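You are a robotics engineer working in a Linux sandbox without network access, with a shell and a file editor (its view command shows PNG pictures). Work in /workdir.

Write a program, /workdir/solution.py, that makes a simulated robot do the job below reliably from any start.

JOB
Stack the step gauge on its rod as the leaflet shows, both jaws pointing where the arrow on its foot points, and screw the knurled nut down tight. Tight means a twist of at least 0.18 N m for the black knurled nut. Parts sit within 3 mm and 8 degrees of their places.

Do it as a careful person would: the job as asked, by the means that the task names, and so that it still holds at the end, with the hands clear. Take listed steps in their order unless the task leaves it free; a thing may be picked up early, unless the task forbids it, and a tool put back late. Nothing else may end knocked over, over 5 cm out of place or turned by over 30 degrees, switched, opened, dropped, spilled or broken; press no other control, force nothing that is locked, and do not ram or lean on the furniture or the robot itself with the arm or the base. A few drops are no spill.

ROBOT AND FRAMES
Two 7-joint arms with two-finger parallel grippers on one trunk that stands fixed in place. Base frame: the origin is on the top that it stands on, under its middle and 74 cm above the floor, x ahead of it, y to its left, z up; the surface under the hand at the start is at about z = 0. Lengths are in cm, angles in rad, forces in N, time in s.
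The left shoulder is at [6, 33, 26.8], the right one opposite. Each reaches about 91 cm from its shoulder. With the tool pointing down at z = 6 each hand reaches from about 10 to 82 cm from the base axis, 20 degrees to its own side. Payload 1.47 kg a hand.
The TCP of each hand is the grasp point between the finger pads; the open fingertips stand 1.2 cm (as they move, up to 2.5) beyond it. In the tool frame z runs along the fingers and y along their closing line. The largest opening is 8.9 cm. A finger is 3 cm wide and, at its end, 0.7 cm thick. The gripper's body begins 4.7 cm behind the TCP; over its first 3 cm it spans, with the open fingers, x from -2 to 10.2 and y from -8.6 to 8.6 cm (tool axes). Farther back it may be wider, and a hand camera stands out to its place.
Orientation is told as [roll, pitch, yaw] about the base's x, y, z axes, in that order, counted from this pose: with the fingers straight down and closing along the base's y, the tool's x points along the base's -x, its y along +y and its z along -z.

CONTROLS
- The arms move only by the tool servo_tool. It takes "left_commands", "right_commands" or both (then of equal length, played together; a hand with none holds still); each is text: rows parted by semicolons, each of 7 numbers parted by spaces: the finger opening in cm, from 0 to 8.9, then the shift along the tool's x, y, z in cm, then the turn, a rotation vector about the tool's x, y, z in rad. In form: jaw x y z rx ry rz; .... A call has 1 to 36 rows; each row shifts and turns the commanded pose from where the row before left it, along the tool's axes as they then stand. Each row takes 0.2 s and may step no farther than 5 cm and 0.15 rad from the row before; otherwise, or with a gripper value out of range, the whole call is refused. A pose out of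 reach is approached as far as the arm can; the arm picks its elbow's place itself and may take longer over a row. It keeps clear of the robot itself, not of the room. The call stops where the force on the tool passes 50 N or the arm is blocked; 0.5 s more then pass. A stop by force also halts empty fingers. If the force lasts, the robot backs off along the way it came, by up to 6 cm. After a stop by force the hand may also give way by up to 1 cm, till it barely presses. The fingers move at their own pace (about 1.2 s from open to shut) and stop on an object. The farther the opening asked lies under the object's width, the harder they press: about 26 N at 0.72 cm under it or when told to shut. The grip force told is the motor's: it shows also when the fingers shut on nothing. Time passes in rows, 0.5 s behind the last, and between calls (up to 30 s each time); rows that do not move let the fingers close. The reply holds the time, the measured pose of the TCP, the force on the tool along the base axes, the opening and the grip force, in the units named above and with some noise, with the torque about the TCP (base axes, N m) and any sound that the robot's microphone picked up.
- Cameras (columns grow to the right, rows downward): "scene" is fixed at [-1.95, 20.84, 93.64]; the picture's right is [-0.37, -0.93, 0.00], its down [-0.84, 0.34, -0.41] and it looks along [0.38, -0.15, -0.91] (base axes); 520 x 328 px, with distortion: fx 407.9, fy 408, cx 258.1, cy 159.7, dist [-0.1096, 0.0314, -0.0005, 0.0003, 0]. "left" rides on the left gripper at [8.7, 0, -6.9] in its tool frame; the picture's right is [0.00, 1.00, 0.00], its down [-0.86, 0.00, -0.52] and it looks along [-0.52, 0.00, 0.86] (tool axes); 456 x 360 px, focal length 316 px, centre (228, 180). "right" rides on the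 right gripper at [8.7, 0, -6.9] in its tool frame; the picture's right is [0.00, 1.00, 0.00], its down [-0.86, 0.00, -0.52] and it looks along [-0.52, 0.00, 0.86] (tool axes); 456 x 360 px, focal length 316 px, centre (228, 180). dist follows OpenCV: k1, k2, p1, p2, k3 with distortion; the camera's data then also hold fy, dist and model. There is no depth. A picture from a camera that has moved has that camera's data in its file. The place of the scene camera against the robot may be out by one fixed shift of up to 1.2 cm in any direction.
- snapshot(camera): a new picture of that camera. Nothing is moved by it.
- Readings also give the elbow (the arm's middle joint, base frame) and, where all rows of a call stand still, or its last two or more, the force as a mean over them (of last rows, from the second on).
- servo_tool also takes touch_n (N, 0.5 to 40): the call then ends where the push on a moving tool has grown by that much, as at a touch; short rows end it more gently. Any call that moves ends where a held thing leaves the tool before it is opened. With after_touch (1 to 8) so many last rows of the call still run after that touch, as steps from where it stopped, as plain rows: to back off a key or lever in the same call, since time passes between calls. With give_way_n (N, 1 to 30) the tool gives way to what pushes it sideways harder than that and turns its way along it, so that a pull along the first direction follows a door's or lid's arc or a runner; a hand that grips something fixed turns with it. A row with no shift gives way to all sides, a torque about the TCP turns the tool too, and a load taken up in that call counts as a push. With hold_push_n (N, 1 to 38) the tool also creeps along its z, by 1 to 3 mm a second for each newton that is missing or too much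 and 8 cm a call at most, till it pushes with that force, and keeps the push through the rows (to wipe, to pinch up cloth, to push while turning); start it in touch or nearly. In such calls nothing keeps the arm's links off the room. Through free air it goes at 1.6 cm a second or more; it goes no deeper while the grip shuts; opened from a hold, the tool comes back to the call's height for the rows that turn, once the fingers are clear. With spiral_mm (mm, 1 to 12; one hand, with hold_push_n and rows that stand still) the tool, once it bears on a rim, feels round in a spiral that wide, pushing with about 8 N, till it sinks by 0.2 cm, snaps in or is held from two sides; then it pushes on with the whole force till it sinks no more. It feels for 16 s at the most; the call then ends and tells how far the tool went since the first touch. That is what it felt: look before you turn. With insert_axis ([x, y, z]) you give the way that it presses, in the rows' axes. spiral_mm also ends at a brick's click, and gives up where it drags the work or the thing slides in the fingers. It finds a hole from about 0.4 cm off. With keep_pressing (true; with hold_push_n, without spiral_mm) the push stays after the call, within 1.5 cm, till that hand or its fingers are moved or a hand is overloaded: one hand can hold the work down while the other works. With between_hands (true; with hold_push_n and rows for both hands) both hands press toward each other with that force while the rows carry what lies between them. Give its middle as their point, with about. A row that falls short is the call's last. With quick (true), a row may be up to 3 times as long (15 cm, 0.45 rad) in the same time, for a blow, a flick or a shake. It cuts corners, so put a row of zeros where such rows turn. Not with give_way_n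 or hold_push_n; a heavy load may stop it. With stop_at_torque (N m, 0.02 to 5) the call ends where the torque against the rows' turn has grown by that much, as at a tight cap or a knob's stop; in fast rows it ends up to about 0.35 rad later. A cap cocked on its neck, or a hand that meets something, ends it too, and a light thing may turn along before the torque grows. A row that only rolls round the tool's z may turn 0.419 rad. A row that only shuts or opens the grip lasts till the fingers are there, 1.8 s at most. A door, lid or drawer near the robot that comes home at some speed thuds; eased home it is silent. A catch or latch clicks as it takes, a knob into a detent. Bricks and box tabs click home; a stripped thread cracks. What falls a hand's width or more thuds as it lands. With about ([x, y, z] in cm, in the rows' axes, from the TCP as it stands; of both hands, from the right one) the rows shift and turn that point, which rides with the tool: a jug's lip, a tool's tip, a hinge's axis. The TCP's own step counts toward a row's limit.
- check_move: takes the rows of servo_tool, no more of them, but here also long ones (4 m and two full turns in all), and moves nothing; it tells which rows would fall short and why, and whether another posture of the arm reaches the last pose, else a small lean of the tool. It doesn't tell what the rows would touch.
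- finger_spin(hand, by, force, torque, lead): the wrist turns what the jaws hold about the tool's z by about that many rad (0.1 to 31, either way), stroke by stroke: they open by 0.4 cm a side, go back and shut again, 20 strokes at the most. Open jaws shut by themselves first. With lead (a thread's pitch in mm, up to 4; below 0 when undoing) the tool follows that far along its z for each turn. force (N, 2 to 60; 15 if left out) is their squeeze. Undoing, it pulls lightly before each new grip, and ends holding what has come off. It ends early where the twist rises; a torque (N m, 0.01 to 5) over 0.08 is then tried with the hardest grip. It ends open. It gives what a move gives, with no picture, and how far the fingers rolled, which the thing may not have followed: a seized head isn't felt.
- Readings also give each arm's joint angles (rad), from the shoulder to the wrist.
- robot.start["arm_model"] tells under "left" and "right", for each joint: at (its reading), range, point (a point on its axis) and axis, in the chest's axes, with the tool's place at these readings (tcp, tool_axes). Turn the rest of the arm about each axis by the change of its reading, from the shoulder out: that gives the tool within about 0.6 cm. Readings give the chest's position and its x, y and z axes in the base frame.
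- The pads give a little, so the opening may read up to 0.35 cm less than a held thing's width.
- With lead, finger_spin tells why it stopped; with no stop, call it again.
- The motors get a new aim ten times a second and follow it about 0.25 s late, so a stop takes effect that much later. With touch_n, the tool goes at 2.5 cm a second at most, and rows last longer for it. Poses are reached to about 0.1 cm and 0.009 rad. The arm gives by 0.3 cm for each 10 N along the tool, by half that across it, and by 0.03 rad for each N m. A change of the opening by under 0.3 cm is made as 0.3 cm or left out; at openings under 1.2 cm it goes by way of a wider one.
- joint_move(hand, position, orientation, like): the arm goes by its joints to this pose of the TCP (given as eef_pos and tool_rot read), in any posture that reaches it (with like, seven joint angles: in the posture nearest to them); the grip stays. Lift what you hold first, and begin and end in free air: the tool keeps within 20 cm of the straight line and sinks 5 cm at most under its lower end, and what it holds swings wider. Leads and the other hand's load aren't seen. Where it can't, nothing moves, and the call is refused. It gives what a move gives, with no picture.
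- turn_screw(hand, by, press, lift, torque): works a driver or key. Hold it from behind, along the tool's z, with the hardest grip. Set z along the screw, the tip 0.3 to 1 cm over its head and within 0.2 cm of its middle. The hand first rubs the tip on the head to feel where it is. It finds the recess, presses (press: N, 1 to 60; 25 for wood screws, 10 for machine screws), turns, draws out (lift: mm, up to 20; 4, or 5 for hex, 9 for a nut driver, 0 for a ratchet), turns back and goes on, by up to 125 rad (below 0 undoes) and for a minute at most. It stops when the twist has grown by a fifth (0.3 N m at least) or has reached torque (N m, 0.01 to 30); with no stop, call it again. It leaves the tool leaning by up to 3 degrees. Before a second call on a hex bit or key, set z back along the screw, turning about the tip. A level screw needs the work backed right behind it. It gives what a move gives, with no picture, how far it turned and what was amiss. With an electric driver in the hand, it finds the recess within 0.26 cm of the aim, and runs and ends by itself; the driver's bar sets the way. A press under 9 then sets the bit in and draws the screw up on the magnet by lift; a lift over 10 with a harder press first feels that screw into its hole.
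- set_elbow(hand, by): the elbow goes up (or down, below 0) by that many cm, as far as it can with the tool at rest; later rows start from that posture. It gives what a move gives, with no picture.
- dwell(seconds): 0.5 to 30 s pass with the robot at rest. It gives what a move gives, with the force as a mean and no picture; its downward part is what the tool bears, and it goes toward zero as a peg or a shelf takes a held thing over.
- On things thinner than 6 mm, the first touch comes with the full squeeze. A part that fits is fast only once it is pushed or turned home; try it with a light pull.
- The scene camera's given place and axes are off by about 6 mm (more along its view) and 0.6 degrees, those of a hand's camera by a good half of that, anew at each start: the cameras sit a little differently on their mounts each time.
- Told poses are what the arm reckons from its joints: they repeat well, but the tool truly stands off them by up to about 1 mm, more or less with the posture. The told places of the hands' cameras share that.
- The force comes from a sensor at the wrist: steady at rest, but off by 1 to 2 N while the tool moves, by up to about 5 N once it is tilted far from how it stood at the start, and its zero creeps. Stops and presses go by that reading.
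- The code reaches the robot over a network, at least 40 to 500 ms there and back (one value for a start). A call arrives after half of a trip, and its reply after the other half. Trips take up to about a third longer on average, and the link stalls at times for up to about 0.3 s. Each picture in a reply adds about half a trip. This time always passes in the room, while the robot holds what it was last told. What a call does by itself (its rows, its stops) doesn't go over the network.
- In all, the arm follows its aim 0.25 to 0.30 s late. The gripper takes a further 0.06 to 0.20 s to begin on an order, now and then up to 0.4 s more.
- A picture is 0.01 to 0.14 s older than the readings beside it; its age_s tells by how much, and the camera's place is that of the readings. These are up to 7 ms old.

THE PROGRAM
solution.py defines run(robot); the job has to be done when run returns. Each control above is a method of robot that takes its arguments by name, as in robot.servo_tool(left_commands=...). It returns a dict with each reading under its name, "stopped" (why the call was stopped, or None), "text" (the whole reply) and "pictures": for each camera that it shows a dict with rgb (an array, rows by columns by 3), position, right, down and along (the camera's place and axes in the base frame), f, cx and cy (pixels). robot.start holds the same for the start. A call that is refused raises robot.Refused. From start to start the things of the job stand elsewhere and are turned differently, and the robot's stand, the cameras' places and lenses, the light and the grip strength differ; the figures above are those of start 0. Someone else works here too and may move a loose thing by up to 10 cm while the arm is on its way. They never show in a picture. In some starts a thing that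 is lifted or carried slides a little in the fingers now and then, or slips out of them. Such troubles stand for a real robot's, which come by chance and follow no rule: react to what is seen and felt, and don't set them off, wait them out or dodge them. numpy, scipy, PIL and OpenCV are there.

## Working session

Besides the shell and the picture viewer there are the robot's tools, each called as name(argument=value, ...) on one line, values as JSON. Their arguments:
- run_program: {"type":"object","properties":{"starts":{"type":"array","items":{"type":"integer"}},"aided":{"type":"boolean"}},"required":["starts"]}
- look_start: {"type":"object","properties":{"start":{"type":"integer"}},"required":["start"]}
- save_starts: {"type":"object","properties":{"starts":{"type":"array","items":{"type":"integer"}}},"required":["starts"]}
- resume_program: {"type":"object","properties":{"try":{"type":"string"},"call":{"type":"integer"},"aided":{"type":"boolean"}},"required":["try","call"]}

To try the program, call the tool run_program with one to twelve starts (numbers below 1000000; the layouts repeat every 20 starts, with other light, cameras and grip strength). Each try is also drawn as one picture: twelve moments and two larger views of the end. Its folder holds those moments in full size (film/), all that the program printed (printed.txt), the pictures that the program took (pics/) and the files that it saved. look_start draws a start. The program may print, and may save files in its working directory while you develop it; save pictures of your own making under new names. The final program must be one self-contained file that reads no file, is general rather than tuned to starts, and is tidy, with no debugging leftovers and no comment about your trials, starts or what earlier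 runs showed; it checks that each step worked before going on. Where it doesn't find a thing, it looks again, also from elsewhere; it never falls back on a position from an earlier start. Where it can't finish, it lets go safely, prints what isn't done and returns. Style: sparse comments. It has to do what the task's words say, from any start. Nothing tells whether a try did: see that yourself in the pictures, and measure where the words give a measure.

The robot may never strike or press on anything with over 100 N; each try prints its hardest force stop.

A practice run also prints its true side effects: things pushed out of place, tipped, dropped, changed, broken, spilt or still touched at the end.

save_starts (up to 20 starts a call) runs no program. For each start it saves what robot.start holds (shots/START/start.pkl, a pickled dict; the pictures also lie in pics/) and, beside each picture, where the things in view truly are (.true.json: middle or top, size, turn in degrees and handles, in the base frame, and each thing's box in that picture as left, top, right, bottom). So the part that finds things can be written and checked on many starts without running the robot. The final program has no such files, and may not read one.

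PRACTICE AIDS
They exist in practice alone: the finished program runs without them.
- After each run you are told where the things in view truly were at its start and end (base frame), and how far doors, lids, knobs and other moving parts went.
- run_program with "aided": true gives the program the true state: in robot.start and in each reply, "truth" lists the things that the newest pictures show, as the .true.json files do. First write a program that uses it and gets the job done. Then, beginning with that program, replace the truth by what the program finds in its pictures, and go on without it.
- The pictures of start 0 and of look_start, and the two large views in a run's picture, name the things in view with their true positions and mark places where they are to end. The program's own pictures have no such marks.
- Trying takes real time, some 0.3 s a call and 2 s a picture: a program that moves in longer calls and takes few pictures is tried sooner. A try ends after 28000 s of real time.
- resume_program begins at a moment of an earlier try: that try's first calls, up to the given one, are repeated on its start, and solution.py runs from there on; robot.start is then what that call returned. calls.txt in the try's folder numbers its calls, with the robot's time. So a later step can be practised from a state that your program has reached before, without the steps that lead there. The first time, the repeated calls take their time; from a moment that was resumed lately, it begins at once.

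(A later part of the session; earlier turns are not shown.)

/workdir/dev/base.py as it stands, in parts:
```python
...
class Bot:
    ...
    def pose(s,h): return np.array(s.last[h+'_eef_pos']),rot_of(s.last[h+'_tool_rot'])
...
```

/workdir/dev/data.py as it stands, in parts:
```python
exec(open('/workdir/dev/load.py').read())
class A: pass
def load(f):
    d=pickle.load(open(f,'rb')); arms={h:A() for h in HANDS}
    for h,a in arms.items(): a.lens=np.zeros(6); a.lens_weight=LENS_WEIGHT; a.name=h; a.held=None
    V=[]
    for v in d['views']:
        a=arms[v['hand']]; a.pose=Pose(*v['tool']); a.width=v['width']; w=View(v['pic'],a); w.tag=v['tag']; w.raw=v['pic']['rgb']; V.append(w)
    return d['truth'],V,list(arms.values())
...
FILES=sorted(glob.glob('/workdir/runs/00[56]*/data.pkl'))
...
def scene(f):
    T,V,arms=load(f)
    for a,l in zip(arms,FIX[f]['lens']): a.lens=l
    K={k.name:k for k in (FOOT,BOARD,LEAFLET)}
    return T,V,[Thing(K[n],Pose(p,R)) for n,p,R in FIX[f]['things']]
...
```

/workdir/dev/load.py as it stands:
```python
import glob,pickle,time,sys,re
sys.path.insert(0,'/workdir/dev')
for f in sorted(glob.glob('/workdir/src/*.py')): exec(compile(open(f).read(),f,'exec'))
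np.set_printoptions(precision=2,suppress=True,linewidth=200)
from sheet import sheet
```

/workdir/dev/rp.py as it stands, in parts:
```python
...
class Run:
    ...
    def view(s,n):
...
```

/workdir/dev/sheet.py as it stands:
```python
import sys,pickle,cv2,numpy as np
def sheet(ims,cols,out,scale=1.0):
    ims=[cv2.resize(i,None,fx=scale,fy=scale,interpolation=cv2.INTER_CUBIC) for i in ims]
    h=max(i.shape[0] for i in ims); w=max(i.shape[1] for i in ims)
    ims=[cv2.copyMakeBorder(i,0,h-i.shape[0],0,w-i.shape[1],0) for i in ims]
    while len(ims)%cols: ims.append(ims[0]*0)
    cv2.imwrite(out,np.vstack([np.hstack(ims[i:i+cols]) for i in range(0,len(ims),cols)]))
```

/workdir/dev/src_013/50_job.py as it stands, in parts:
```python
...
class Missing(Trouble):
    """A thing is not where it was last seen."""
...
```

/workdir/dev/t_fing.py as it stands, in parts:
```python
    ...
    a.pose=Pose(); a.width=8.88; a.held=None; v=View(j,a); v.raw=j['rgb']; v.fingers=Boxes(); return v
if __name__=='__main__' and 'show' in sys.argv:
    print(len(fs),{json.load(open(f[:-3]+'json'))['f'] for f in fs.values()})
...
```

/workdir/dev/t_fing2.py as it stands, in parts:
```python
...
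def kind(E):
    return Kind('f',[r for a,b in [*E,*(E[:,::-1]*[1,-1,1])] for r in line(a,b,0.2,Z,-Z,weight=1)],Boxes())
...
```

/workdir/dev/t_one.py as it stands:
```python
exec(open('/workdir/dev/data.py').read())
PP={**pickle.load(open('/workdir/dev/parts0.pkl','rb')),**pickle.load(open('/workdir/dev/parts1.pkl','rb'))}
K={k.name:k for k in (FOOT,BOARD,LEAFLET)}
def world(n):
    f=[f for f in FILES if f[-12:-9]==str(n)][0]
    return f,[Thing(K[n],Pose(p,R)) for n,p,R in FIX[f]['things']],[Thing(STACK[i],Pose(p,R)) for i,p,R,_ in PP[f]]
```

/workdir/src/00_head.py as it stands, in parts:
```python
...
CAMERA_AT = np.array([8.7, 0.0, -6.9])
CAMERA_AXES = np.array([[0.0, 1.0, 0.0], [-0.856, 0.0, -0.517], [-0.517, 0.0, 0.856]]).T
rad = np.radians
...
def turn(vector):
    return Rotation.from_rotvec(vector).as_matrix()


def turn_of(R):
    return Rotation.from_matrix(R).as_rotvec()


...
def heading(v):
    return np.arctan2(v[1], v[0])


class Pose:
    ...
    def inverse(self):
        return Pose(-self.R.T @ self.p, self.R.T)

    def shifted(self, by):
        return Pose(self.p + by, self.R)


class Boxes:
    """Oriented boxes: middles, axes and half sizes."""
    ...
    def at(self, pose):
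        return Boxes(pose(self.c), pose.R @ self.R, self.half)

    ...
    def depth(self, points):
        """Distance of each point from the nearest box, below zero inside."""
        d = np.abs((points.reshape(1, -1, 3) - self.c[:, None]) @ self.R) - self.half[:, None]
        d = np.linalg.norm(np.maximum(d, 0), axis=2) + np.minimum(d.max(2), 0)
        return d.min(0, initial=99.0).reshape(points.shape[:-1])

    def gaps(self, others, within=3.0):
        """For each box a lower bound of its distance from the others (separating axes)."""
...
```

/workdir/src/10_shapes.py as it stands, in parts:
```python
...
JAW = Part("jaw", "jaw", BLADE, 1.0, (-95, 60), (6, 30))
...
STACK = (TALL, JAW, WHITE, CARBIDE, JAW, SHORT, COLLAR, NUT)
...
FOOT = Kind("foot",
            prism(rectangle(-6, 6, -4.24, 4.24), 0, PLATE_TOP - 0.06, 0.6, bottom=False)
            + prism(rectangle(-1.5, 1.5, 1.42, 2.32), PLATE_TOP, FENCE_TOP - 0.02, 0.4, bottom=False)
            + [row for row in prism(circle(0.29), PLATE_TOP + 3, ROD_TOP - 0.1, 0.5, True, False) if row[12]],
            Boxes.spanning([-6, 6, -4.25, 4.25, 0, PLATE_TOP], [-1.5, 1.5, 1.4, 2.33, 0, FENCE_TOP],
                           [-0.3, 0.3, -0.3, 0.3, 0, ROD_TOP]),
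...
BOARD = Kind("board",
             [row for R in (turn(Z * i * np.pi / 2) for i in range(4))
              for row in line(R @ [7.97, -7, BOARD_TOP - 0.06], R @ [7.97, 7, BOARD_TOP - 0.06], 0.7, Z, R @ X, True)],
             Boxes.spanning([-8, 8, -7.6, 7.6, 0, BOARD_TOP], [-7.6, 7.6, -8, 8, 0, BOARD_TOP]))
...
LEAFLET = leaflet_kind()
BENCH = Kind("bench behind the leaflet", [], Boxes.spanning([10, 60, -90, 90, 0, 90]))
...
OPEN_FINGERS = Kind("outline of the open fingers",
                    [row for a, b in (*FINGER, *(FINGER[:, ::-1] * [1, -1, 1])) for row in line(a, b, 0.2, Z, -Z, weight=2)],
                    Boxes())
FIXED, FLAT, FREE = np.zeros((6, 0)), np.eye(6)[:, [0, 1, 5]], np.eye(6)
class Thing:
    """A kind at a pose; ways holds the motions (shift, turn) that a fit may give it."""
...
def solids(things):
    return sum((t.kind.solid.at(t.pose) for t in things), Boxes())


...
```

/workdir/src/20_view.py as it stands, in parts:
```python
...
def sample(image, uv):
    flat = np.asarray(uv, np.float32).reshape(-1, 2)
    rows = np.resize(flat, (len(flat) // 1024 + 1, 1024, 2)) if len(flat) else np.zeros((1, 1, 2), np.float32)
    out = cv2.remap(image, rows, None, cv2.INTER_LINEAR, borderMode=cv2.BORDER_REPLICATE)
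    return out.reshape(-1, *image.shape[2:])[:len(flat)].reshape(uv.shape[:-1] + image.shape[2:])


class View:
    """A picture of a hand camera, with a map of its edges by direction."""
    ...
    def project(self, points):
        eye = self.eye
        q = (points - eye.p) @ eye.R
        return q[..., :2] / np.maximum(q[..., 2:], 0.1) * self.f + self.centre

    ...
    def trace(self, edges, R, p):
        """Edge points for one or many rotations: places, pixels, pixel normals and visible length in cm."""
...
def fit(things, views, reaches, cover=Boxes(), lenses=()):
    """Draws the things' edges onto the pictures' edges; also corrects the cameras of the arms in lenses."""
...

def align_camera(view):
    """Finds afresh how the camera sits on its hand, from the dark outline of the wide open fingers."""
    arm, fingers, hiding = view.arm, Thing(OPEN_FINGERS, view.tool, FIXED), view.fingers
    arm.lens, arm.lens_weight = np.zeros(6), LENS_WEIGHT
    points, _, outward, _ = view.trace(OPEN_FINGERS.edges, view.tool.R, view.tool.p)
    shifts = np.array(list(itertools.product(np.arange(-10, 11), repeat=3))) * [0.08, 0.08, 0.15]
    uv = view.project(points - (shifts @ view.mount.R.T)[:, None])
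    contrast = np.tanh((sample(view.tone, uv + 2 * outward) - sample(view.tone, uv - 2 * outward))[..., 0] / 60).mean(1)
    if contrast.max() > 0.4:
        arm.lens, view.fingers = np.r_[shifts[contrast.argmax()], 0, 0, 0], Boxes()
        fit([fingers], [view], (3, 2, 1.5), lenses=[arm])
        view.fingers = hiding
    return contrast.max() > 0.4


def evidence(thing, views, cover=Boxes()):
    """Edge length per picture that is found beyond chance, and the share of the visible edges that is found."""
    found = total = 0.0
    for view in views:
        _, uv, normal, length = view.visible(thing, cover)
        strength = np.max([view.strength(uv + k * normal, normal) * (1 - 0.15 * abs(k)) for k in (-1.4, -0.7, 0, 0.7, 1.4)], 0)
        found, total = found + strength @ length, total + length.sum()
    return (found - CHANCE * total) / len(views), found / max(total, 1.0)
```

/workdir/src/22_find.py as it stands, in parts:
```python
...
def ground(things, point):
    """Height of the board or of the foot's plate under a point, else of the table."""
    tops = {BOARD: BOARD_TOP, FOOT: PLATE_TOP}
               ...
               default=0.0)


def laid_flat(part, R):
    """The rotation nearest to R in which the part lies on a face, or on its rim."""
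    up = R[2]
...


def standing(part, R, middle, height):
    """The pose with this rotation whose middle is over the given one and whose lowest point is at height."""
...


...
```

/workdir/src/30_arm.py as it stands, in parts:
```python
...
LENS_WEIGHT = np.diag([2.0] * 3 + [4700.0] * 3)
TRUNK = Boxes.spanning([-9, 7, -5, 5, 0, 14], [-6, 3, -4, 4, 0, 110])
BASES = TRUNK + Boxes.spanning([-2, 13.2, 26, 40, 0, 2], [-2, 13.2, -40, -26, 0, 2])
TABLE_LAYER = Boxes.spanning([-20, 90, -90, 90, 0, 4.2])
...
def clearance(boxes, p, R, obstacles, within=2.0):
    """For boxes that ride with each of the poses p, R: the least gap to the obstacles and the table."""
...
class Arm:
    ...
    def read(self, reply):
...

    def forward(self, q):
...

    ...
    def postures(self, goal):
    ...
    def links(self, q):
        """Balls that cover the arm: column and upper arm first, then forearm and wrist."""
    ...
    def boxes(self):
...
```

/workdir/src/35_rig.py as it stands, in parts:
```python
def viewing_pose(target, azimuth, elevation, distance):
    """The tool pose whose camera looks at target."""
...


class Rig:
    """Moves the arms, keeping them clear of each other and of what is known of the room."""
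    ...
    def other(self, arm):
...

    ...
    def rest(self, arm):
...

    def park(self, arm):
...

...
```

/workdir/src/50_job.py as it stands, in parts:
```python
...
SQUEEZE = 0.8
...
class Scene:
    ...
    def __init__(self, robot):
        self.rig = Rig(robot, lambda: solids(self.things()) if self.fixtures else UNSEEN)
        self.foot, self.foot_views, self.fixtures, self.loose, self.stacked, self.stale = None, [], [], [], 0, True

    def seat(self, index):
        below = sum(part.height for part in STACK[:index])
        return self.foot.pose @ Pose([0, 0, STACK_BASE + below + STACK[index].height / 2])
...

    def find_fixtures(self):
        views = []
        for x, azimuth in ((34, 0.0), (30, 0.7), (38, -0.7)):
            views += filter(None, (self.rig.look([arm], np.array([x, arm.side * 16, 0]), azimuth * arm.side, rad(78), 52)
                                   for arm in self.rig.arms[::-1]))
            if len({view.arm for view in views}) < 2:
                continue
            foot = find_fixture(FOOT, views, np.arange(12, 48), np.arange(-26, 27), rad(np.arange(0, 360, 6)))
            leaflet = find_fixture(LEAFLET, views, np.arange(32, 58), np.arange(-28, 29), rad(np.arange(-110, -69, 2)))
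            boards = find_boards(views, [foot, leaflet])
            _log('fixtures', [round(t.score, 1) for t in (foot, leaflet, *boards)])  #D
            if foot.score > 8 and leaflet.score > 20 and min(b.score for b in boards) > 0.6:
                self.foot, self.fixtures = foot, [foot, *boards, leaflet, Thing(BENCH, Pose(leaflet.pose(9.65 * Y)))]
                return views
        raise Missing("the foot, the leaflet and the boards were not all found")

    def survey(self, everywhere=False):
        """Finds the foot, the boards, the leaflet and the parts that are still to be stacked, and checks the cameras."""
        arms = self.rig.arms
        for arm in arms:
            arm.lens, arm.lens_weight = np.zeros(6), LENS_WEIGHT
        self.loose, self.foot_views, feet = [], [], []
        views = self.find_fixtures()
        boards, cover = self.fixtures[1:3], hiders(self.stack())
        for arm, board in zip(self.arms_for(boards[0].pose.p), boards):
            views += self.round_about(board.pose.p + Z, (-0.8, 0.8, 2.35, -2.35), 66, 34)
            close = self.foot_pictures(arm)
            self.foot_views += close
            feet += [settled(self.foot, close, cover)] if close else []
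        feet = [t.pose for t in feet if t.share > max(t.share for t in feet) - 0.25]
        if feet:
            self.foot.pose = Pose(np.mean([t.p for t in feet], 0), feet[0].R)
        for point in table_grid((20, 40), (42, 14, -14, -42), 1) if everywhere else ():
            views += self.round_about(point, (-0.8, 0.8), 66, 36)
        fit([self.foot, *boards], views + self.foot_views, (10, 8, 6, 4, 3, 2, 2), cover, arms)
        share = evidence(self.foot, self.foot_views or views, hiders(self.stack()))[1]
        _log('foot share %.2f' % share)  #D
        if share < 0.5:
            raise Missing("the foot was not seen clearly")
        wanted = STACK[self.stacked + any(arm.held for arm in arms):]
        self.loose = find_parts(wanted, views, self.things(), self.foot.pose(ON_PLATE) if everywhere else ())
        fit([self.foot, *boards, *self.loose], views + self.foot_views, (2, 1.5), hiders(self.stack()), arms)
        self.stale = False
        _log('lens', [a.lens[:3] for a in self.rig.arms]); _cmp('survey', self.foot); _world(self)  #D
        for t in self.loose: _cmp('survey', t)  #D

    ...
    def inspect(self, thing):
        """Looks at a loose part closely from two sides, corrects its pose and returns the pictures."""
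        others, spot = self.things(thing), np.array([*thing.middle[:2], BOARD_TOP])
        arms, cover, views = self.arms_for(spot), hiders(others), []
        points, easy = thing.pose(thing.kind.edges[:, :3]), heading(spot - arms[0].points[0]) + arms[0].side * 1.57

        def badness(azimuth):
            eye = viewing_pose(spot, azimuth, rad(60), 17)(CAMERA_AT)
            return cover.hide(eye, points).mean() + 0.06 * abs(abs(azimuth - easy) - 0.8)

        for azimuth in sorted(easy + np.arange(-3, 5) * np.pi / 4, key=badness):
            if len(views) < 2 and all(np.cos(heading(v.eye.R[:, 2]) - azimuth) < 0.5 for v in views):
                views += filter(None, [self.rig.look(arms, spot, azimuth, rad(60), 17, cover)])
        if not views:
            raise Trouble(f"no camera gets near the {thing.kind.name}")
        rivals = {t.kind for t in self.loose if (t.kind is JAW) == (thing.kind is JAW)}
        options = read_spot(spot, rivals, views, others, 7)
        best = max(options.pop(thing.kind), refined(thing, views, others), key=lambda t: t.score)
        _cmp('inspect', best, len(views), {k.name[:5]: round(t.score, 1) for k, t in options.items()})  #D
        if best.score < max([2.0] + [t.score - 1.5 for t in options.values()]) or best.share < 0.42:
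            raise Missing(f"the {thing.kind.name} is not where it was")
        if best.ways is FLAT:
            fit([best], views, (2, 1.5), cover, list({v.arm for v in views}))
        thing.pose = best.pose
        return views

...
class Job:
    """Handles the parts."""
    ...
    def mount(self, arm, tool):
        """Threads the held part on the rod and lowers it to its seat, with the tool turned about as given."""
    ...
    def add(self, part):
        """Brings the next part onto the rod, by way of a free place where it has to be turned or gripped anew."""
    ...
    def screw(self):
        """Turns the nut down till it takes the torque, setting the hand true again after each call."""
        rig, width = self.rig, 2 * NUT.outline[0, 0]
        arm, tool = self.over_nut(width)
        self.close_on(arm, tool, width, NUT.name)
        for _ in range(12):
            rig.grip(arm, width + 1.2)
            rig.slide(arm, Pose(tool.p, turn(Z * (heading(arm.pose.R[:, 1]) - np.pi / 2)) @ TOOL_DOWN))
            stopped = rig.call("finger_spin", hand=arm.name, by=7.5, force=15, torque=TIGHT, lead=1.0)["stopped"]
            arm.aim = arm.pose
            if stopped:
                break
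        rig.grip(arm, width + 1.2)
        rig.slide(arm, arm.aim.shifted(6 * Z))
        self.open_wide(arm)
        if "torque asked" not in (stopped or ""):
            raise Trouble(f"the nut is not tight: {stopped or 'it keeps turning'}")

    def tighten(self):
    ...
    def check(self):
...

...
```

```bash
cd /workdir && export OMP_NUM_THREADS=1 OPENBLAS_NUM_THREADS=1 && cat > dev/mkworlds.py <<'E'
exec(open('/workdir/dev/t_one.py').read())
KN={k.name:k for k in (FOOT,BOARD,LEAFLET,BENCH,*STACK)}
W={}
for f in FILES:
    n=int(f[-12:-9]); _,th,P=world(n)
    W[n%20]=[(t.kind.name,t.pose.p,t.pose.R) for t in th+P]
for f in sorted(glob.glob('runs/*/world.pkl')):
    w=pickle.load(open(f,'rb')); n=int(f.split('start')[1].split('/')[0])
    if len(w['things'])==13: W[n%20]=[t for t in w['things'] if t[0]!=BENCH.name]
out={}
for n in sorted(W):
    st=pickle.load(open('shots/%d/start.pkl'%n,'rb')); st.pop('pictures',None)
    T=[Thing(KN[k],Pose(p,R)) for k,p,R in W[n]]
    print(n,len(T),[t.kind.name[:4] for t in T[:4]],'foot',T[0].pose.p[:2].round(0),int(np.degrees(heading(T[0].pose.R[:,0]))),'boards',[t.pose.p[:2].round(0) for t in T if t.kind is BOARD],'leaf',[t.pose.p[:2].round(0) for t in T if t.kind is LEAFLET],'tilts',[int(np.degrees(t.tilt)) for t in T if isinstance(t.kind,Part)], np.round(st['arm_model']['left']['point'][0],1))
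    out[n]=dict(start=st,things=W[n])
pickle.dump(out,open('dev/worlds.pkl','wb'))
print(np.array(st['arm_model']['left']['range']))
E
python3 dev/mkworlds.py
```

```text
0 12 ['foot', 'boar', 'boar', 'leaf'] foot [34. 10.] -112 boards [array([37., 30.]), array([ 32., -13.])] leaf [array([49.,  9.])] tilts [0, 0, 0, 0, 0, 89, 0, 0] [ 6. 33.  0.]
1 12 ['foot', 'boar', 'boar', 'leaf'] foot [27. 11.] 179 boards [array([24., 27.]), array([27., -7.])] leaf [array([42.,  2.])] tilts [0, 0, 0, 89, 0, 89, 56, 0] [ 6. 33.  0.]
2 12 ['foot', 'boar', 'boar', 'leaf'] foot [34.  1.] 5 boards [array([34., 23.]), array([ 35., -16.])] leaf [array([48., -4.])] tilts [0, 0, 0, 89, 89, 0, 59, 0] [ 6. 33.  0.]
3 12 ['foot', 'boar', 'boar', 'leaf'] foot [34. -1.] -171 boards [array([31., 22.]), array([ 32., -22.])] leaf [array([46., -2.])] tilts [0, 58, 0, 0, 0, 0, 0, 89] [ 6. 33.  0.]
4 12 ['foot', 'boar', 'boar', 'leaf'] foot [24.  9.] -81 boards [array([31., 29.]), array([31., -9.])] leaf [array([46., 11.])] tilts [0, 25, 0, 0, 89, 89, 0, 3] [ 6. 33.  0.]
5 12 ['foot', 'boar', 'boar', 'leaf'] foot [26.  4.] 124 boards [array([32., 27.]), array([ 35., -19.])] leaf [array([50.,  9.])] tilts [0, 0, 0, 0, 0, 89, 0, 0] [ 6. 33.  0.]
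6 12 ['foot', 'boar', 'boar', 'leaf'] foot [32.  7.] 25 boards [array([29., 30.]), array([ 36., -12.])] leaf [array([43., 20.])] tilts [0, 0, 0, 89, 0, 0, 11, 0] [ 6. 33.  0.]
7 12 ['foot', 'boar', 'boar', 'leaf'] foot [21.  3.] -110 boards [array([28., 25.]), array([ 27., -15.])] leaf [array([41., 10.])] tilts [44, 0, 0, 0, 0, 0, 0, 89] [ 6. 33.  0.]
8 12 ['foot', 'boar', 'boar', 'leaf'] foot [29.  2.] -132 boards [array([29., 27.]), array([ 29., -18.])] leaf [array([43., -3.])] tilts [0, 26, 0, 0, 46, 0, 53, 89] [ 6. 33.  0.]
9 12 ['foot', 'boar', 'boar', 'leaf'] foot [30.  9.] -97 boards [array([30., 27.]), array([ 33., -12.])] leaf [array([47.,  7.])] tilts [0, 0, 0, 0, 89, 0, 89, 89] [ 6. 33.  0.]
10 12 ['foot', 'boar', 'boar', 'leaf'] foot [35. 10.] -161 boards [array([29., 28.]), array([ 33., -14.])] leaf [array([47.,  2.])] tilts [0, 28, 89, 89, 0, 0, 90, 89] [ 6. 33.  0.]
11 12 ['foot', 'boar', 'boar', 'leaf'] foot [25.  3.] -105 boards [array([30., 26.]), array([ 29., -18.])] leaf [array([43.,  2.])] tilts [0, 0, 0, 0, 88, 0, 89, 40] [ 6. 33.  0.]
12 12 ['foot', 'boar', 'boar', 'leaf'] foot [27. -7.] 173 boards [array([26., 17.]), array([ 32., -25.])] leaf [array([ 44., -16.])] tilts [0, 0, 0, 0, 0, 89, 54, 89] [ 6. 33.  0.]
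13 12 ['foot', 'boar', 'boar', 'leaf'] foot [34. -2.] -171 boards [array([31., 17.]), array([ 34., -20.])] leaf [array([50., -5.])] tilts [0, 28, 0, 0, 0, 0, 0, 0] [ 6. 33.  0.]
14 12 ['foot', 'boar', 'boar', 'leaf'] foot [ 24. -13.] 6 boards [array([24.,  6.]), array([ 24., -30.])] leaf [array([ 39., -11.])] tilts [0, 31, 0, 0, 89, 89, 0, 0] [ 6. 33.  0.]
16 12 ['foot', 'boar', 'boar', 'leaf'] foot [28. -8.] 12 boards [array([29., 16.]), array([ 31., -28.])] leaf [array([ 44., -17.])] tilts [0, 0, 0, 0, 0, 0, 0, 89] [ 6. 33.  0.]
17 12 ['foot', 'boar', 'boar', 'leaf'] foot [35.  1.] 6 boards [array([29., 22.]), array([ 34., -18.])] leaf [array([48., 10.])] tilts [0, 0, 140, 89, 0, 89, 0, 0] [ 6. 33.  0.]
18 12 ['foot', 'boar', 'boar', 'leaf'] foot [29. 10.] -88 boards [array([34., 29.]), array([ 35., -13.])] leaf [array([49., 12.])] tilts [0, 0, 0, 89, 89, 89, 89, 0] [ 6. 33.  0.]
[[-3.05  3.05]
 [-2.02  2.06]
 [-3.05  3.05]
 [-0.05  3.16]
 [-3.05  3.05]
 [-1.66  3.11]
 [-3.05  3.05]]
```

```bash
cd /workdir
python3 - <<'E'
p='src/50_job.py'; s=open(p).read()
s=s.replace('''self.stacked, self.stale = None, [], [], [], 0, True

''','''self.stacked, self.stale = None, [], [], [], 0, True
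        self.first_lenses = [camera_offset(View(robot.start["pictures"][arm.name], arm)) for arm in self.rig.arms]

''')
s=s.replace('''        for arm in arms:
            arm.lens, arm.lens_weight = np.zeros(6), LENS_WEIGHT
''','''        for arm, first in zip(arms, self.first_lenses):
            arm.lens, arm.lens_weight = first
''')
open(p,'w').write(s)
p='src/20_view.py'; s=open(p).read()
a=s.index('def align_camera'); b=s.index('def evidence')
s=s[:a]+'''def camera_offset(view):
    """How the camera sits on its hand, and how surely, from the dark outline of the wide open fingers."""
    arm, view.fingers = view.arm, Boxes()
    points, _, outward, _ = view.trace(OPEN_FINGERS.edges, view.tool.R, view.tool.p)
    shifts = np.array(list(itertools.product(np.arange(-10, 11), repeat=3))) * [0.08, 0.08, 0.15]
    uv = view.project(points - (shifts @ view.mount.R.T)[:, None])
    contrast = np.tanh((sample(view.tone, uv + 2 * outward) - sample(view.tone, uv - 2 * outward))[..., 0] / 60).mean(1)
    if contrast.max() > 0.4:
        arm.lens = np.r_[shifts[contrast.argmax()], 0, 0, 0]
        fit([Thing(OPEN_FINGERS, view.tool, FIXED)], [view], (3, 2, 1.5), lenses=[arm])
    return arm.lens, arm.lens_weight


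'''+s[b:]
open(p,'w').write(s)
E
cat > dev/harness.py <<'E'
# harness.py MODE seeds... : planning only; MODE = given | drop | mix
exec(open('/workdir/dev/load.py').read())
import collections
KN={k.name:k for k in (FOOT,BOARD,LEAFLET,BENCH,*STACK)}
WORLDS=pickle.load(open('/workdir/dev/worlds.pkl','rb')); KEYS=sorted(WORLDS)
LOG=[]
def _log(*a): LOG.append(a)
_cmp=lambda *a,**k:None; _world=_probe=lambda *a:None
class Refused(Exception): pass
class R_: Refused=Refused
def copy(t): return Thing(t.kind,Pose(t.pose.p,t.pose.R))
def make(mode,seed):
    rng=np.random.default_rng(seed); w=WORLDS[KEYS[seed%len(KEYS)]]
    T=[Thing(KN[k],Pose(p,R)) for k,p,R in w['things']]; fix=T[:4]+[Thing(BENCH,Pose(T[3].pose(9.65*Y)))]; parts=T[4:]
    if mode!='given':
        for _ in range(50):
            f=Thing(FOOT,Pose(fix[0].pose.p+rng.normal(0,1.5,3)*[1,1,0],turn(Z*rng.uniform(0,7))))
            if solids([f]).gaps(solids(fix[1:])+BASES).min()>.5: fix[0]=f; break
        old,parts=parts,[]
        for t in old:
            for _ in range(999):
                part=t.kind; R=laid_flat(part,Rotation.random(random_state=rng).as_matrix()) if rng.random()<.5 else turn(Z*rng.uniform(0,7))
                if part is JAW and abs(R[2,0])>.5: continue
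                b=fix[1+rng.integers(2)]; p=b.pose(rng.uniform(-6,6,3)*[1,1,0])
                if mode=='drop' and rng.random()<.6:
                    a=rng.uniform(0,7); p=p+rng.uniform(5,10 if rng.random()<.7 else 20)*np.array([np.cos(a),np.sin(a),0])
                n=Thing(part,standing(part,R,p,ground(fix,p)))
                if solids([n]).gaps(solids([u for u in fix if u.kind is not BOARD]+parts)+BASES).min()>1.0 and solids([n]).gaps(solids(fix[1:3])).min()>-.01 and p[0]>10: parts.append(n); break
    return w['start'],fix,parts
class V_:
    def __init__(s,arm): s.arm=arm; s.tool=arm.pose; s.eye=arm.pose@Pose(CAMERA_AT,CAMERA_AXES)
def setup(start,fix,parts,stat):
    g=globals(); r=R_(); r.start=dict(start,pictures=collections.defaultdict(int))
    g['View']=lambda p,a:V_(a); g['camera_offset']=lambda v:(np.zeros(6),LENS_WEIGHT)
    job=Job(r); sc,rig=job.scene,job.rig
    for a in rig.arms: a.pose=a.aim=a.forward(a.q)[0]
    def jump(arm,goal,q):
        d=np.linalg.norm(goal.p-arm.pose.p); stat['way']+=d; stat['jumps']+=1; stat['carry']+=d*bool(arm.held)
        arm.pose=arm.aim=goal; arm.q=q; rig.parked.discard(arm)
    def slide(arm,goal,step=1.5,**o):
        rig.parked.discard(arm); q=arm.q; a=arm.aim
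        if 'touch_n' in o and arm.held:
            low=(goal@arm.grasp)(arm.held.corners)[:,2].min()-ground(fix,(goal@arm.grasp).p)
            if low<0: goal=goal.shifted(-low*Z)
        for s in np.linspace(0,1,2+int(np.linalg.norm(goal.p-a.p)/4))[1:]:
            q=arm.inverse(Pose(a.p+s*(goal.p-a.p),a.R@turn(s*turn_of(a.R.T@goal.R))),q,margin=0)
            if q is None: _log('TROUBLE','(slide short)'); return False
        arm.q=q; arm.pose=arm.aim=goal; arm.width=arm.opening if not arm.held else arm.span; return True
    rig.jump,rig.slide,rig.picture=jump,slide,V_
    def call(control,**k): return dict(stopped='torque asked')
    rig.call=call
    def close_on(arm,tool,width,name):
        if not slide(arm,tool): raise Missing('short')
        arm.opening=width-SQUEEZE; arm.width=width
    job.close_on=close_on
    rel=job.release
    def release(arm,above):
        if arm.held and np.linalg.norm((arm.pose.p-fix[0].pose.p)[:2])>5: parts.append(copy(sc.loose[-1]))
        rel(arm,above); arm.width=arm.opening
    job.release=release
    pk=job.pick
    def pick(thing,*a):
        pk(thing,*a); parts.remove(min(parts,key=lambda t:np.linalg.norm(t.pose.p-thing.pose.p)))
    job.pick=pick
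    def rated(t): t=copy(t); t.score,t.share=30,.9; return t
    g['find_fixture']=lambda kind,*a:rated([t for t in fix if t.kind is kind][0])
    g['find_boards']=lambda *a:[rated(t) for t in fix[1:3]]
    g['settled']=g['refined']=lambda t,*a:rated(t)
    g['fit']=lambda *a,**k:None; g['evidence']=lambda *a:(30,.9)
    g['find_parts']=lambda *a:[rated(t) for t in parts]
    def read_spot(spot,kinds,views,*a):
        stat['one view']+=len(views)<2
        return {k:Thing(k,Pose()) for k in kinds}
    g['read_spot']=read_spot
    sc.see_held=lambda arm,resting=False:V_(arm); sc.see_foot=lambda v:None; sc.sits=lambda *a,**k:True
    class P_:
        def __init__(s,rig,arm,tool_at,push): s.a=arm; s.t=tool_at; s.reached=0; s.shift=0
        def find_bore(s,tip): pass
        def run_down(s): slide(s.a,s.t(0))
    g['Probe']=P_
    fo=rig.follow
    def follow(*a):
        t0=time.process_time()
        try: fo(*a)
        except Unreachable: stat['unreach']+=1; _log('unreach',a[0].name,a[0].q,a[2]); raise
        finally: stat['t follow']+=time.process_time()-t0
    rig.follow=follow
    return job
def trial(mode,seed):
    del LOG[:]; stat=collections.Counter(); start,fix,parts=make(mode,seed); job=setup(start,fix,parts,stat); t0=time.process_time(); end='ok'
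    lk=Rig.look
    def look(*a,**k):
        v=lk(job.rig,*a,**k); stat['no look']+=v is None; return v
    job.rig.look=look
    ba=job.back_off
    def back_off():
        stat['troubles']+=1
        if stat['troubles']>3: raise RuntimeError('stuck')
        ba()
    job.back_off=back_off
    try:
        for arm in job.rig.arms: job.rig.slide(arm,Pose([34,arm.pose.p[1],38],arm.pose.R),3)
        for part in STACK: job.add(part)
        job.tighten(); job.check()
        for a in job.rig.arms: job.rig.park(a)
    except (Trouble,RuntimeError) as e: end='FAIL %s %s'%(e,[(t.pose.p.round(1),int(np.degrees(t.tilt))) for t in parts if job.scene.stacked<8 and t.kind is STACK[job.scene.stacked]])
    out=[]
    for a in LOG:
        t={'pick':lambda:'|%s%s%s'%(a[1][:3].strip(),a[2][0].upper(),a[3][5:]),'place':lambda:'M' if a[1] else 'L'+a[2][5:],'TROUBLE':lambda:'![%s]'%str(a[1])[:40],'unreach':lambda:'U'}.get(a[0],lambda:None)()
        if t: out.append(t)
    s=' '.join(out).replace(' M','.')
    print(mode,seed,'%.0fs'%(time.process_time()-t0),{k:int(v) for k,v in stat.items() if int(v)},s[:330],end,flush=True)
    return job
if __name__=='__main__' and sys.argv[0].endswith('harness.py'):
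    for s in sys.argv[2:]: trial(sys.argv[1],int(s))
E
cat > dev/h2.sh <<'E'
#!/bin/bash
# h2.sh MODE from to
export OMP_NUM_THREADS=1 OPENBLAS_NUM_THREADS=1
python3 dev/harness.py $1 $(seq $2 2 $3) > /tmp/h0 2>&1 &
python3 dev/harness.py $1 $(seq $(($2+1)) 2 $3) > /tmp/h1 2>&1; wait; cat /tmp/h0 /tmp/h1 | sort -k2 -n -s
E
chmod +x dev/h2.sh; time dev/h2.sh given 0 17
```

```text
given 0 4s {'way': 1870, 'jumps': 118, 'carry': 352, 't follow': 1, 'unreach': 1} |30L60. U. |jawR-0. |20L20. |10L-0. |jawR0 L0 |jawR0. |15L-0. |colR0. |nutR0. ok
given 1 23s {'way': 2097, 'jumps': 155, 'carry': 368, 't follow': 3, 'no look': 3, 'unreach': 15} U U U U U U U U U U U U |30R20. |jawR-0. |20R60 U |20L60. |10L0. |jawR-0. U |15R-0 U |15R0. |colR14 L60 |colR-0. |nutR40 L40 |nutR-10 L60 |nutR-0. ok
given 2 10s {'way': 3098, 'jumps': 159, 'carry': 349, 't follow': 1, 'unreach': 2} |30L20. |jawR0. |20R60 U |20R60 U |20L60. |10L49. |jawR0. |15L-0. |colR0. |nutL-10 L60 |nutR20. ok
given 3 6s {'way': 2524, 'jumps': 134, 'carry': 347, 't follow': 1} |30R60. |jawR-0. |20L20. |10L10. |jawR49 L0 |jawR-0. |15L0. |colL-0. |nutR0. ok
given 4 9s {'way': 2245, 'jumps': 149, 'carry': 407, 't follow': 1, 'unreach': 1} |30L-30 L60 |30L20. |jawR-0. |20L19. |10L0. |jawR4. |15R-10 U |15L30. |colR-0 L60 |colR-0. |nutR0. ok
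given 5 7s {'way': 2831, 'jumps': 148, 'carry': 363, 't follow': 1, 'unreach': 1} |30L20. |jawL-0. U |20L20. |10L0. |jawR-0. |15L-0. |colL0 L60 |colL-0. |nutR0. ok
given 6 155s {'way': 1915, 'jumps': 111, 'carry': 83, 't follow': 1, 'no look': 32, 'troubles': 4} |30L20. |jawR0. ![no camera gets near the 20 mm ceramic bl] ![no camera gets near the 20 mm ceramic bl] ![no camera gets near the 20 mm ceramic bl] ![no camera gets near the 20 mm ceramic bl] FAIL stuck [(array([18.8, 36.1,  1.2]), 89)]
given 7 38s {'way': 3159, 'jumps': 193, 'carry': 798, 't follow': 3, 'no look': 3, 'unreach': 18} U |30L20. U |jawL10 U |jawL-10 U |jawL-0 U |jawL0 U |jawL20 U |jawL-20 U |jawR20 L20 |jawR-0. |20L20 U |20L20 U |20L-20 U |20L-20 U |20L30 U |20L30 U |20R10 U |20R-10 L-10 U L0 U |20R-0. |10L30 L-30 |10L0. |jawR0 L30 |jawR-0. |15R50 U |15L50 L50 |15L-0. |colR-0. |nutR0. ok
given 8 142s {'way': 4034, 'jumps': 222, 'carry': 504, 't follow': 5, 'no look': 32, 'unreach': 58, 'troubles': 4} |30L20. |jawL0 U |jawL-0 U |jawR10 L10 |jawR0. |20L0. |10L-10. |jawR34 L40 |jawR0. |15L40 L-30 |15L-0. |colR0. U U U U U U U U U U U U U U ![no camera gets near the nut] U U U U U U U U U U U U U U ![no camera gets near the nut] U U U U U U U U U U U U U U ![no camera gets near the nut] U U U U U U U U U U U U U U ![no camera ge FAIL stuck [(array([ 19.1, -25.5,   1.2]), 53)]
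given 9 5s {'way': 2318, 'jumps': 166, 'carry': 443, 't follow': 1} |30L-30 L60 |30L20. |jawR0. |20L20. |10L10. |jawR-0. |15L0. |colR-0 L60 |colR-0. |nutR-0 L0 |nutR-10 L60 |nutR-0. ok
given 10 29s {'way': 2981, 'jumps': 185, 'carry': 543, 't follow': 1, 'no look': 3, 'unreach': 1} |30L20. |jawR0. |20L60. |10L60 U |10R60 L0 |10R0. |jawR14 L-10 |jawR-0. |15L50 L-20 |15L-0. |colR-0. |nutL0 L0 |nutR-10 L60 |nutR0. ok
given 11 139s {'way': 1553, 'jumps': 103, 't follow': 1, 'no look': 32, 'troubles': 4} ![no camera gets near the 30 mm steel bloc] ![no camera gets near the 30 mm steel bloc] ![no camera gets near the 30 mm steel bloc] ![no camera gets near the 30 mm steel bloc] FAIL stuck [(array([17.3, 30.3,  1.2]), 89)]
given 12 5s {'way': 2123, 'jumps': 141, 'carry': 342, 't follow': 1, 'unreach': 4} |30L20. U U U |jawL0. |20L20. |10L54. |jawR-0. |15L60. |colL10 U |colR-0 L60 |colR-0. |nutR0. ok
given 13 4s {'way': 1995, 'jumps': 117, 'carry': 281, 't follow': 1} |30L20. |jawR-0. |20L20. |10L0. |jawR7. |15L-0. |colR0. |nutR0. ok
given 14 127s {'way': 1544, 'jumps': 89, 'carry': 210, 't follow': 14, 'no look': 61, 'unreach': 241, 'troubles': 4} U U U U U U U U U U U U U U U U U U U U U U U U |30L20. |jawL10 U |jawL-10 L-10 U L0 U L-20 U L10 U |jawL0. U U U U U U U U U U U U U U U U U U U U U U U U U U U U U U U U ![no camera gets near the 20 mm ceramic bl] U U U U U U U U U U U U U U U U U U U U U U U U U U U U U U U U U U U U U U U U U U U U U U U U U U U U U U U U U  FAIL stuck [(array([20.5, -4.1,  1.2]), 89)]
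given 15 9s {'way': 2364, 'jumps': 151, 'carry': 465, 't follow': 2, 'unreach': 12} |30L20. |jawL-0 U |jawL-0 U |jawL-0 U |jawR20 L20 |jawR-0. U |20L20. |10L-0. |jawR0. |15L-20 U |15L-10 U |15L-20 U |15R-20 U |15R-10 U |15L-10 U |15R-20 U |15L-30 L30 U L40 |15L0. |colR0. |nutR-0. ok
given 16 6s {'way': 2767, 'jumps': 167, 'carry': 476, 't follow': 1, 'unreach': 2} |30L20. |jawR-0. |20R60 U |20L-30 L60 |20L20. |10L0. |jawR0. U |15L60. |colR0. |nutR0 L60 |nutR-10 L60 |nutR0. ok
given 17 4s {'way': 2361, 'jumps': 151, 'carry': 517, 't follow': 1} |30L50 L-30 |30L20. |jawR-0. |20L60. |10L10 L60 |10L-0. |jawR0. |15L60. |colR0. |nutR0. ok
real	8m10.514s
user	12m2.263s
sys	0m1.701s
```

```bash
cd /workdir && export OMP_NUM_THREADS=1 OPENBLAS_NUM_THREADS=1 && cat > /tmp/t1.py <<'E'
exec(open('/workdir/dev/harness.py').read())
def terms(rig,arm,q,boxes,room,other_q):
    balls,radii=arm.links(q); other,hand=rig.other(arm),boxes.at(arm.forward(q)[0]); far,far_radii=other.links(other_q); far_hand=other.boxes().at(other.forward(other_q)[0])
    g=[(room.depth(balls[5:])-radii[5:]),balls[5:,2]-radii[5:],hand.depth(balls[:9]) - radii[:9], hand.gaps(far_hand + TRUNK, 8), [12 * (3.35 - q[3])],
                np.linalg.norm(balls[-5:, None] - balls[:8], axis=2) - radii[-5:, None] - radii[:8] + 2.5,
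                np.linalg.norm(balls[:, None] - far, axis=2) - radii[:, None] - far_radii,
                hand.depth(far) - far_radii, (far_hand + TRUNK).depth(balls[5:]) - radii[5:]]
    return np.array([np.min(x) for x in g]).round(1)
if __name__=='__main__' and len(sys.argv)>1:
  start,fix,parts=make('given',int(sys.argv[1])); job=setup(start,fix,parts,collections.Counter()); sc,rig=job.scene,job.rig
  sc.foot,sc.fixtures,sc.loose=fix[0],fix,parts
  spot=np.array([float(sys.argv[2]),float(sys.argv[3]),1.8]); room=rig.obstacles()
  print('room table hand-col hand-trunk q4 wrist-col arm-arm hand-far arm-trunk')
  for arm in rig.arms:
    for el,d in((60,17),(45,20),(35,24)):
      for az in range(0,360,45):
        goal=viewing_pose(spot,rad(az),rad(el),d); c=clearance(arm.boxes(),goal.p,goal.R,room+TABLE_LAYER)[0]
        qs=list(arm.postures(goal))
        T=[(terms(rig,arm,q,arm.boxes(),room,rig.rest(rig.other(arm))[1]),q) for q in qs]
        if T and c>0:
            t,q=max(T,key=lambda t:t[0].min()); print(arm.name[0],el,az,'c%.1f'%c,t,q)
E
python3 /tmp/t1.py 6 18.8 36.1
```

```text
room table hand-col hand-trunk q4 wrist-col arm-arm hand-far arm-trunk
l 45 135 c2.0 [20.5 20.3  4.4  8.   4.2  7.1 47.3 50.3 22.6] [ 0.91 -1.19 -0.78  3.   -0.74  1.53  0.02]
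l 45 180 c2.0 [20.8 20.3  6.7  8.   4.8  9.1 47.3 55.6 22.6] [ 0.53 -0.95 -0.73  2.95 -0.56  1.33  0.35]
l 45 225 c2.0 [20.8 20.3  6.1  8.   4.5  8.4 46.2 60.4 22.6] [ 0.19 -0.99 -0.74  2.98 -0.49  1.29  0.79]
l 45 270 c2.0 [20.8 20.3  2.   8.   3.7  5.8 19.  60.8 -3.8] [-1.56 -1.4   0.83  3.04  0.84  1.71  0.09]
l 35 90 c2.0 [18.1 20.3  1.6  8.   3.9  7.2 35.6 40.  14.8] [ 0.93 -0.93 -0.07  3.03 -0.31  1.39 -0.56]
l 35 135 c2.0 [17.7 20.3  8.7  8.   6.9 14.2 43.9 48.2 22.6] [ 1.02 -0.63 -0.65  2.78 -0.48  1.36 -0.03]
l 35 180 c2.0 [16.  20.3 13.3  8.   8.  18.  40.  57.7 21.4] [-0.11 -0.36  0.01  2.68 -0.04  1.24 -0.08]
l 35 225 c2.0 [20.8 20.3 11.9  8.   7.8 16.8 28.2 65.8  9.5] [-1.21 -0.49  0.65  2.7   0.34  1.3  -0.07]
l 35 270 c2.0 [20.8 20.3  6.1  8.   5.6 11.7 26.3 66.5  7.7] [-1.02 -0.63 -0.    2.88  0.22  1.26  0.44]
l 35 315 c2.0 [ 8.2 20.3 -1.8  8.   3.8  6.  37.2 60.4 17.6] [-2.44 -1.55  0.78  3.04  0.78  2.04 -0.01]
r 60 0 c2.0 [20.2 20.3 40.9  8.  29.9 40.8 -0.5 -3.3  1.9] [ 1.38  1.03  0.    0.86  0.02  1.26 -1.77]
r 60 45 c2.0 [20.2 20.3 39.4  8.  30.5 40.9 -0.6 -1.   2.1] [ 1.37  1.06  0.04  0.81 -0.02  1.3  -2.53]
r 60 90 c2.0 [20.2 20.3 37.9  8.  30.8 40.7 -1.8 -1.8 -1.9] [ 1.55  1.1  -0.4   0.78  0.36  1.33  2.84]
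r 60 135 c2.0 [20.2 20.3 39.8  8.  30.5 40.6  0.  -0.2  5.2] [ 1.17  1.11  0.55  0.81 -0.52  1.34  2.36]
r 60 180 c2.0 [20.2 20.3 40.7  8.  29.9 40.4 -0.   0.3  5.6] [ 1.15  1.08  0.55  0.86 -0.52  1.3   1.58]
r 60 225 c2.0 [20.2 20.3 40.3  8.  29.3 40.2  0.2  0.7  6. ] [ 1.14  1.06  0.55  0.91 -0.51  1.27  0.8 ]
r 60 270 c2.0 [20.2 20.3 42.   8.  29.  40.5 -1.  -1.9  1.8] [ 1.39  0.99  0.    0.94  0.    1.2  -0.19]
r 60 315 c2.0 [20.2 20.3 40.1  8.  29.5 40.3  0.8  0.   6.2] [ 1.13  1.07  0.56  0.89 -0.49  1.28 -0.79]
r 45 0 c2.0 [22.6 20.3 40.5  8.  28.8 39.9 -7.3 -5.5  2.3] [ 1.27  1.    0.51  0.95 -0.69  1.32 -1.37]
r 45 45 c2.0 [22.5 20.3 40.6  8.  22.2 36.4 -3.6 -4.5 -0.7] [ 1.49  0.66 -0.04  1.5  -0.18  0.8  -2.35]
r 45 90 c2.0 [20.2 20.3 41.3  8.  21.1 35.3  1.2 -1.9 -1.8] [ 1.67  0.64 -0.37  1.59  0.4   0.73  2.69]
r 45 135 c2.0 [19.2 20.3 40.7  8.  24.3 38.   6.   4.4  5.5] [1.25 0.76 0.05 1.32 0.22 0.96 1.95]
r 35 0 c2.0 [26.  20.3 40.4  8.  28.8 40.2 -8.4 -8.2 -6.7] [ 1.69  0.95 -0.09  0.95 -0.36  1.29 -1.39]
r 35 45 c2.0 [25.1 20.3 39.5  8.  18.3 32.6 -4.5 -6.7 -3.1] [ 1.61  0.47 -0.09  1.82 -0.44  0.58 -2.06]
r 35 90 c2.0 [14.6 20.3 40.4  8.  16.8 30.5  7.   1.6 11.3] [ 0.44  0.64  0.97  1.95 -0.83  0.51 -2.83]
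r 35 135 c2.0 [15.5 20.3 40.6  8.  21.8 35.9 12.8  8.7  8.7] [1.1  0.63 0.09 1.53 0.44 0.87 1.69]
```

```bash
cd /workdir && grep -h REFUSED runs/*/log.txt | cut -c1-330 | head -30
```

```text
  REFUSED joint_move right it found no way there; nothing moved {'position': [24.255, -24.382, 8.152], 'like': [-0.173, -0.981, 0.834, 3.072, 0.792, 1.046, 2.714]} from [0.351, -0.244, -0.026, 2.737, 0.01, 0.663, -2.386]
  REFUSED joint_move right it found no way there; nothing moved {'position': [24.255, -24.382, 8.152], 'like': [-0.173, -0.981, 0.834, 3.072, 0.792, 1.046, 2.714]} from [0.354, -0.496, -0.028, 2.527, -0.002, 1.119, -2.372]
  REFUSED joint_move right it found no way there; nothing moved {'position': [24.255, -24.382, 8.152], 'like': [-0.173, -0.981, 0.834, 3.072, 0.792, 1.046, 2.714]} from [-0.286, -1.185, 0.517, 2.775, 0.473, 1.527, 2.719]
  REFUSED joint_move right it found no way there; nothing moved {'position': [24.255, -24.382, 8.152], 'like': [-0.173, -0.981, 0.834, 3.072, 0.792, 1.046, 2.714]} from [-0.284, -1.183, 0.517, 2.773, 0.469, 1.525, 2.719]
  REFUSED joint_move right it found no way there; nothing moved {'position': [24.255, -24.382, 8.152], 'like': [-0.173, -0.981, 0.834, 3.072, 0.792, 1.046, 2.714]} from [-0.325, -1.145, 0.438, 2.601, 0.393, 1.658, 2.719]
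  REFUSED joint_move right it found no way there; nothing moved {'position': [24.255, -24.382, 8.152], 'like': [-0.173, -0.981, 0.834, 3.072, 0.792, 1.046, 2.714]} from [-0.325, -1.145, 0.438, 2.601, 0.393, 1.658, 2.719]
  REFUSED joint_move right it found no way there; nothing moved {'position': [24.255, -24.382, 8.152], 'like': [-0.173, -0.981, 0.834, 3.072, 0.792, 1.046, 2.714]} from [-0.325, -1.145, 0.438, 2.601, 0.393, 1.658, 2.719]
  REFUSED joint_move right it found no way there; nothing moved {'position': [24.255, -24.382, 8.152], 'like': [-0.173, -0.981, 0.834, 3.072, 0.792, 1.046, 2.714]} from [-0.368, -1.047, 0.372, 2.339, 0.323, 1.82, 2.724]
  REFUSED joint_move right it found no way there; nothing moved {'position': [24.255, -24.382, 8.152], 'like': [-0.173, -0.981, 0.834, 3.072, 0.792, 1.046, 2.714]} from [-0.368, -1.047, 0.372, 2.339, 0.323, 1.82, 2.724]
  REFUSED joint_move right it found no way there; nothing moved {'position': [24.255, -24.382, 8.152], 'like': [-0.173, -0.981, 0.834, 3.072, 0.792, 1.046, 2.714]} from [-0.368, -1.047, 0.372, 2.339, 0.323, 1.82, 2.724]
  REFUSED joint_move right it found no way there; nothing moved {'position': [24.255, -24.382, 8.152], 'like': [-0.173, -0.981, 0.834, 3.072, 0.792, 1.046, 2.714]} from [-0.365, -1.131, 0.435, 2.534, 0.382, 1.709, 2.7]
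  REFUSED joint_move right it found no way there; nothing moved {'position': [19.756, -19.084, 9.552], 'like': [-0.18, -1.541, 1.111, 3.015, 1.105, 1.615, 2.803]} from [0.845, -0.927, 0.002, 3.04, 0.014, 1.016, -0.723]
  REFUSED joint_move right it found no way there; nothing moved {'position': [19.756, -19.084, 9.552], 'like': [-0.18, -1.541, 1.111, 3.015, 1.105, 1.615, 2.803]} from [0.841, -1.014, 0.002, 2.812, 0.012, 1.328, -0.721]
  REFUSED joint_move right it found no way there; nothing moved {'position': [19.756, -19.084, 22.0], 'like': [-0.36, -1.48, 0.681, 2.741, 0.691, 1.809, 2.763]} from [0.841, -1.014, 0.002, 2.812, 0.012, 1.328, -0.721]
  REFUSED joint_move right it found no way there; nothing moved {'position': [19.756, -19.084, 22.0], 'like': [-0.36, -1.48, 0.681, 2.741, 0.691, 1.809, 2.763]} from [0.841, -1.014, 0.002, 2.812, 0.012, 1.328, -0.721]
  REFUSED joint_move right it found no way there; nothing moved {'position': [19.756, -19.084, 9.552], 'like': [-0.18, -1.541, 1.111, 3.015, 1.105, 1.615, 2.803]} from [0.838, -0.988, 0.003, 2.632, 0.012, 1.485, -0.721]
  REFUSED joint_move right it found no way there; nothing moved {'position': [19.756, -19.084, 9.552], 'like': [-0.18, -1.541, 1.111, 3.015, 1.105, 1.615, 2.803]} from [-0.436, -1.4, 0.571, 2.569, 0.586, 1.899, 2.745]
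  REFUSED joint_move right it found no way there; nothing moved {'position': [19.756, -19.084, 9.552], 'like': [-0.18, -1.541, 1.111, 3.015, 1.105, 1.615, 2.803]} from [-0.433, -1.398, 0.569, 2.569, 0.586, 1.895, 2.749]
  REFUSED joint_move right it found no way there; nothing moved {'position': [19.756, -19.084, 9.552], 'like': [-0.18, -1.541, 1.111, 3.015, 1.105, 1.615, 2.803]} from [-0.485, -1.246, 0.469, 2.313, 0.487, 2.004, 2.758]
  REFUSED joint_move right it found no way there; nothing moved {'position': [19.756, -19.084, 9.552], 'like': [-0.18, -1.541, 1.111, 3.015, 1.105, 1.615, 2.803]} from [-0.485, -1.246, 0.469, 2.313, 0.487, 2.004, 2.758]
  REFUSED joint_move right it found no way there; nothing moved {'position': [19.756, -19.084, 9.552], 'like': [-0.18, -1.541, 1.111, 3.015, 1.105, 1.615, 2.803]} from [-0.485, -1.246, 0.469, 2.313, 0.487, 2.004, 2.758]
  REFUSED joint_move right it found no way there; nothing moved {'position': [19.756, -19.084, 9.552], 'like': [-0.18, -1.541, 1.111, 3.015, 1.105, 1.615, 2.803]} from [-0.457, -1.365, 0.543, 2.503, 0.557, 1.93, 2.742]
  REFUSED joint_move left it found no way there; nothing moved {'position': [18.985, -25.356, 22.0], 'like': [1.219, 0.467, 0.178, 1.443, -0.093, 1.257, 2.714]} from [-0.93, -0.511, -0.037, 2.14, -0.019, 1.517, -1.506]
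  REFUSED joint_move left it found no way there; nothing moved {'position': [18.985, -25.356, 22.0], 'like': [1.219, 0.467, 0.178, 1.443, -0.093, 1.257, 2.714]} from [-0.93, -0.511, -0.037, 2.14, -0.019, 1.517, -1.506]
  REFUSED joint_move left it found no way there; nothing moved {'position': [18.985, -25.356, 28.0], 'like': [1.222, 0.46, 0.186, 1.282, -0.091, 1.424, 2.709]} from [-0.93, -0.511, -0.037, 2.14, -0.019, 1.517, -1.506]
  REFUSED joint_move left it found no way there; nothing moved {'position': [18.985, -25.356, 28.0], 'like': [1.222, 0.46, 0.186, 1.282, -0.091, 1.424, 2.709]} from [-0.93, -0.511, -0.037, 2.14, -0.019, 1.517, -1.506]
  REFUSED joint_move left it found no way there; nothing moved {'position': [18.985, -25.356, 30.0], 'like': [1.226, 0.468, 0.187, 1.214, -0.092, 1.485, 2.708]} from [-0.93, -0.511, -0.037, 2.138, -0.019, 1.517, -1.506]
  REFUSED joint_move right it found no way there; nothing moved {'position': [20.469, 29.649, 22.0], 'like': [1.35, 0.649, -0.001, 1.15, -0.013, 1.356, 2.355]} from [-0.932, -0.515, -0.038, 2.142, -0.016, 1.513, -1.51]
  REFUSED joint_move right it found no way there; nothing moved {'position': [20.469, 29.649, 22.0], 'like': [1.35, 0.649, -0.001, 1.15, -0.013, 1.356, 2.355]} from [-0.932, -0.515, -0.038, 2.142, -0.016, 1.513, -1.51]
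  REFUSED joint_move right it found no way there; nothing moved {'position': [20.469, 29.649, 28.0], 'like': [1.35, 0.68, -0.001, 0.928, -0.013, 1.547, 2.352]} from [-0.932, -0.515, -0.038, 2.142, -0.016, 1.513, -1.51]
```

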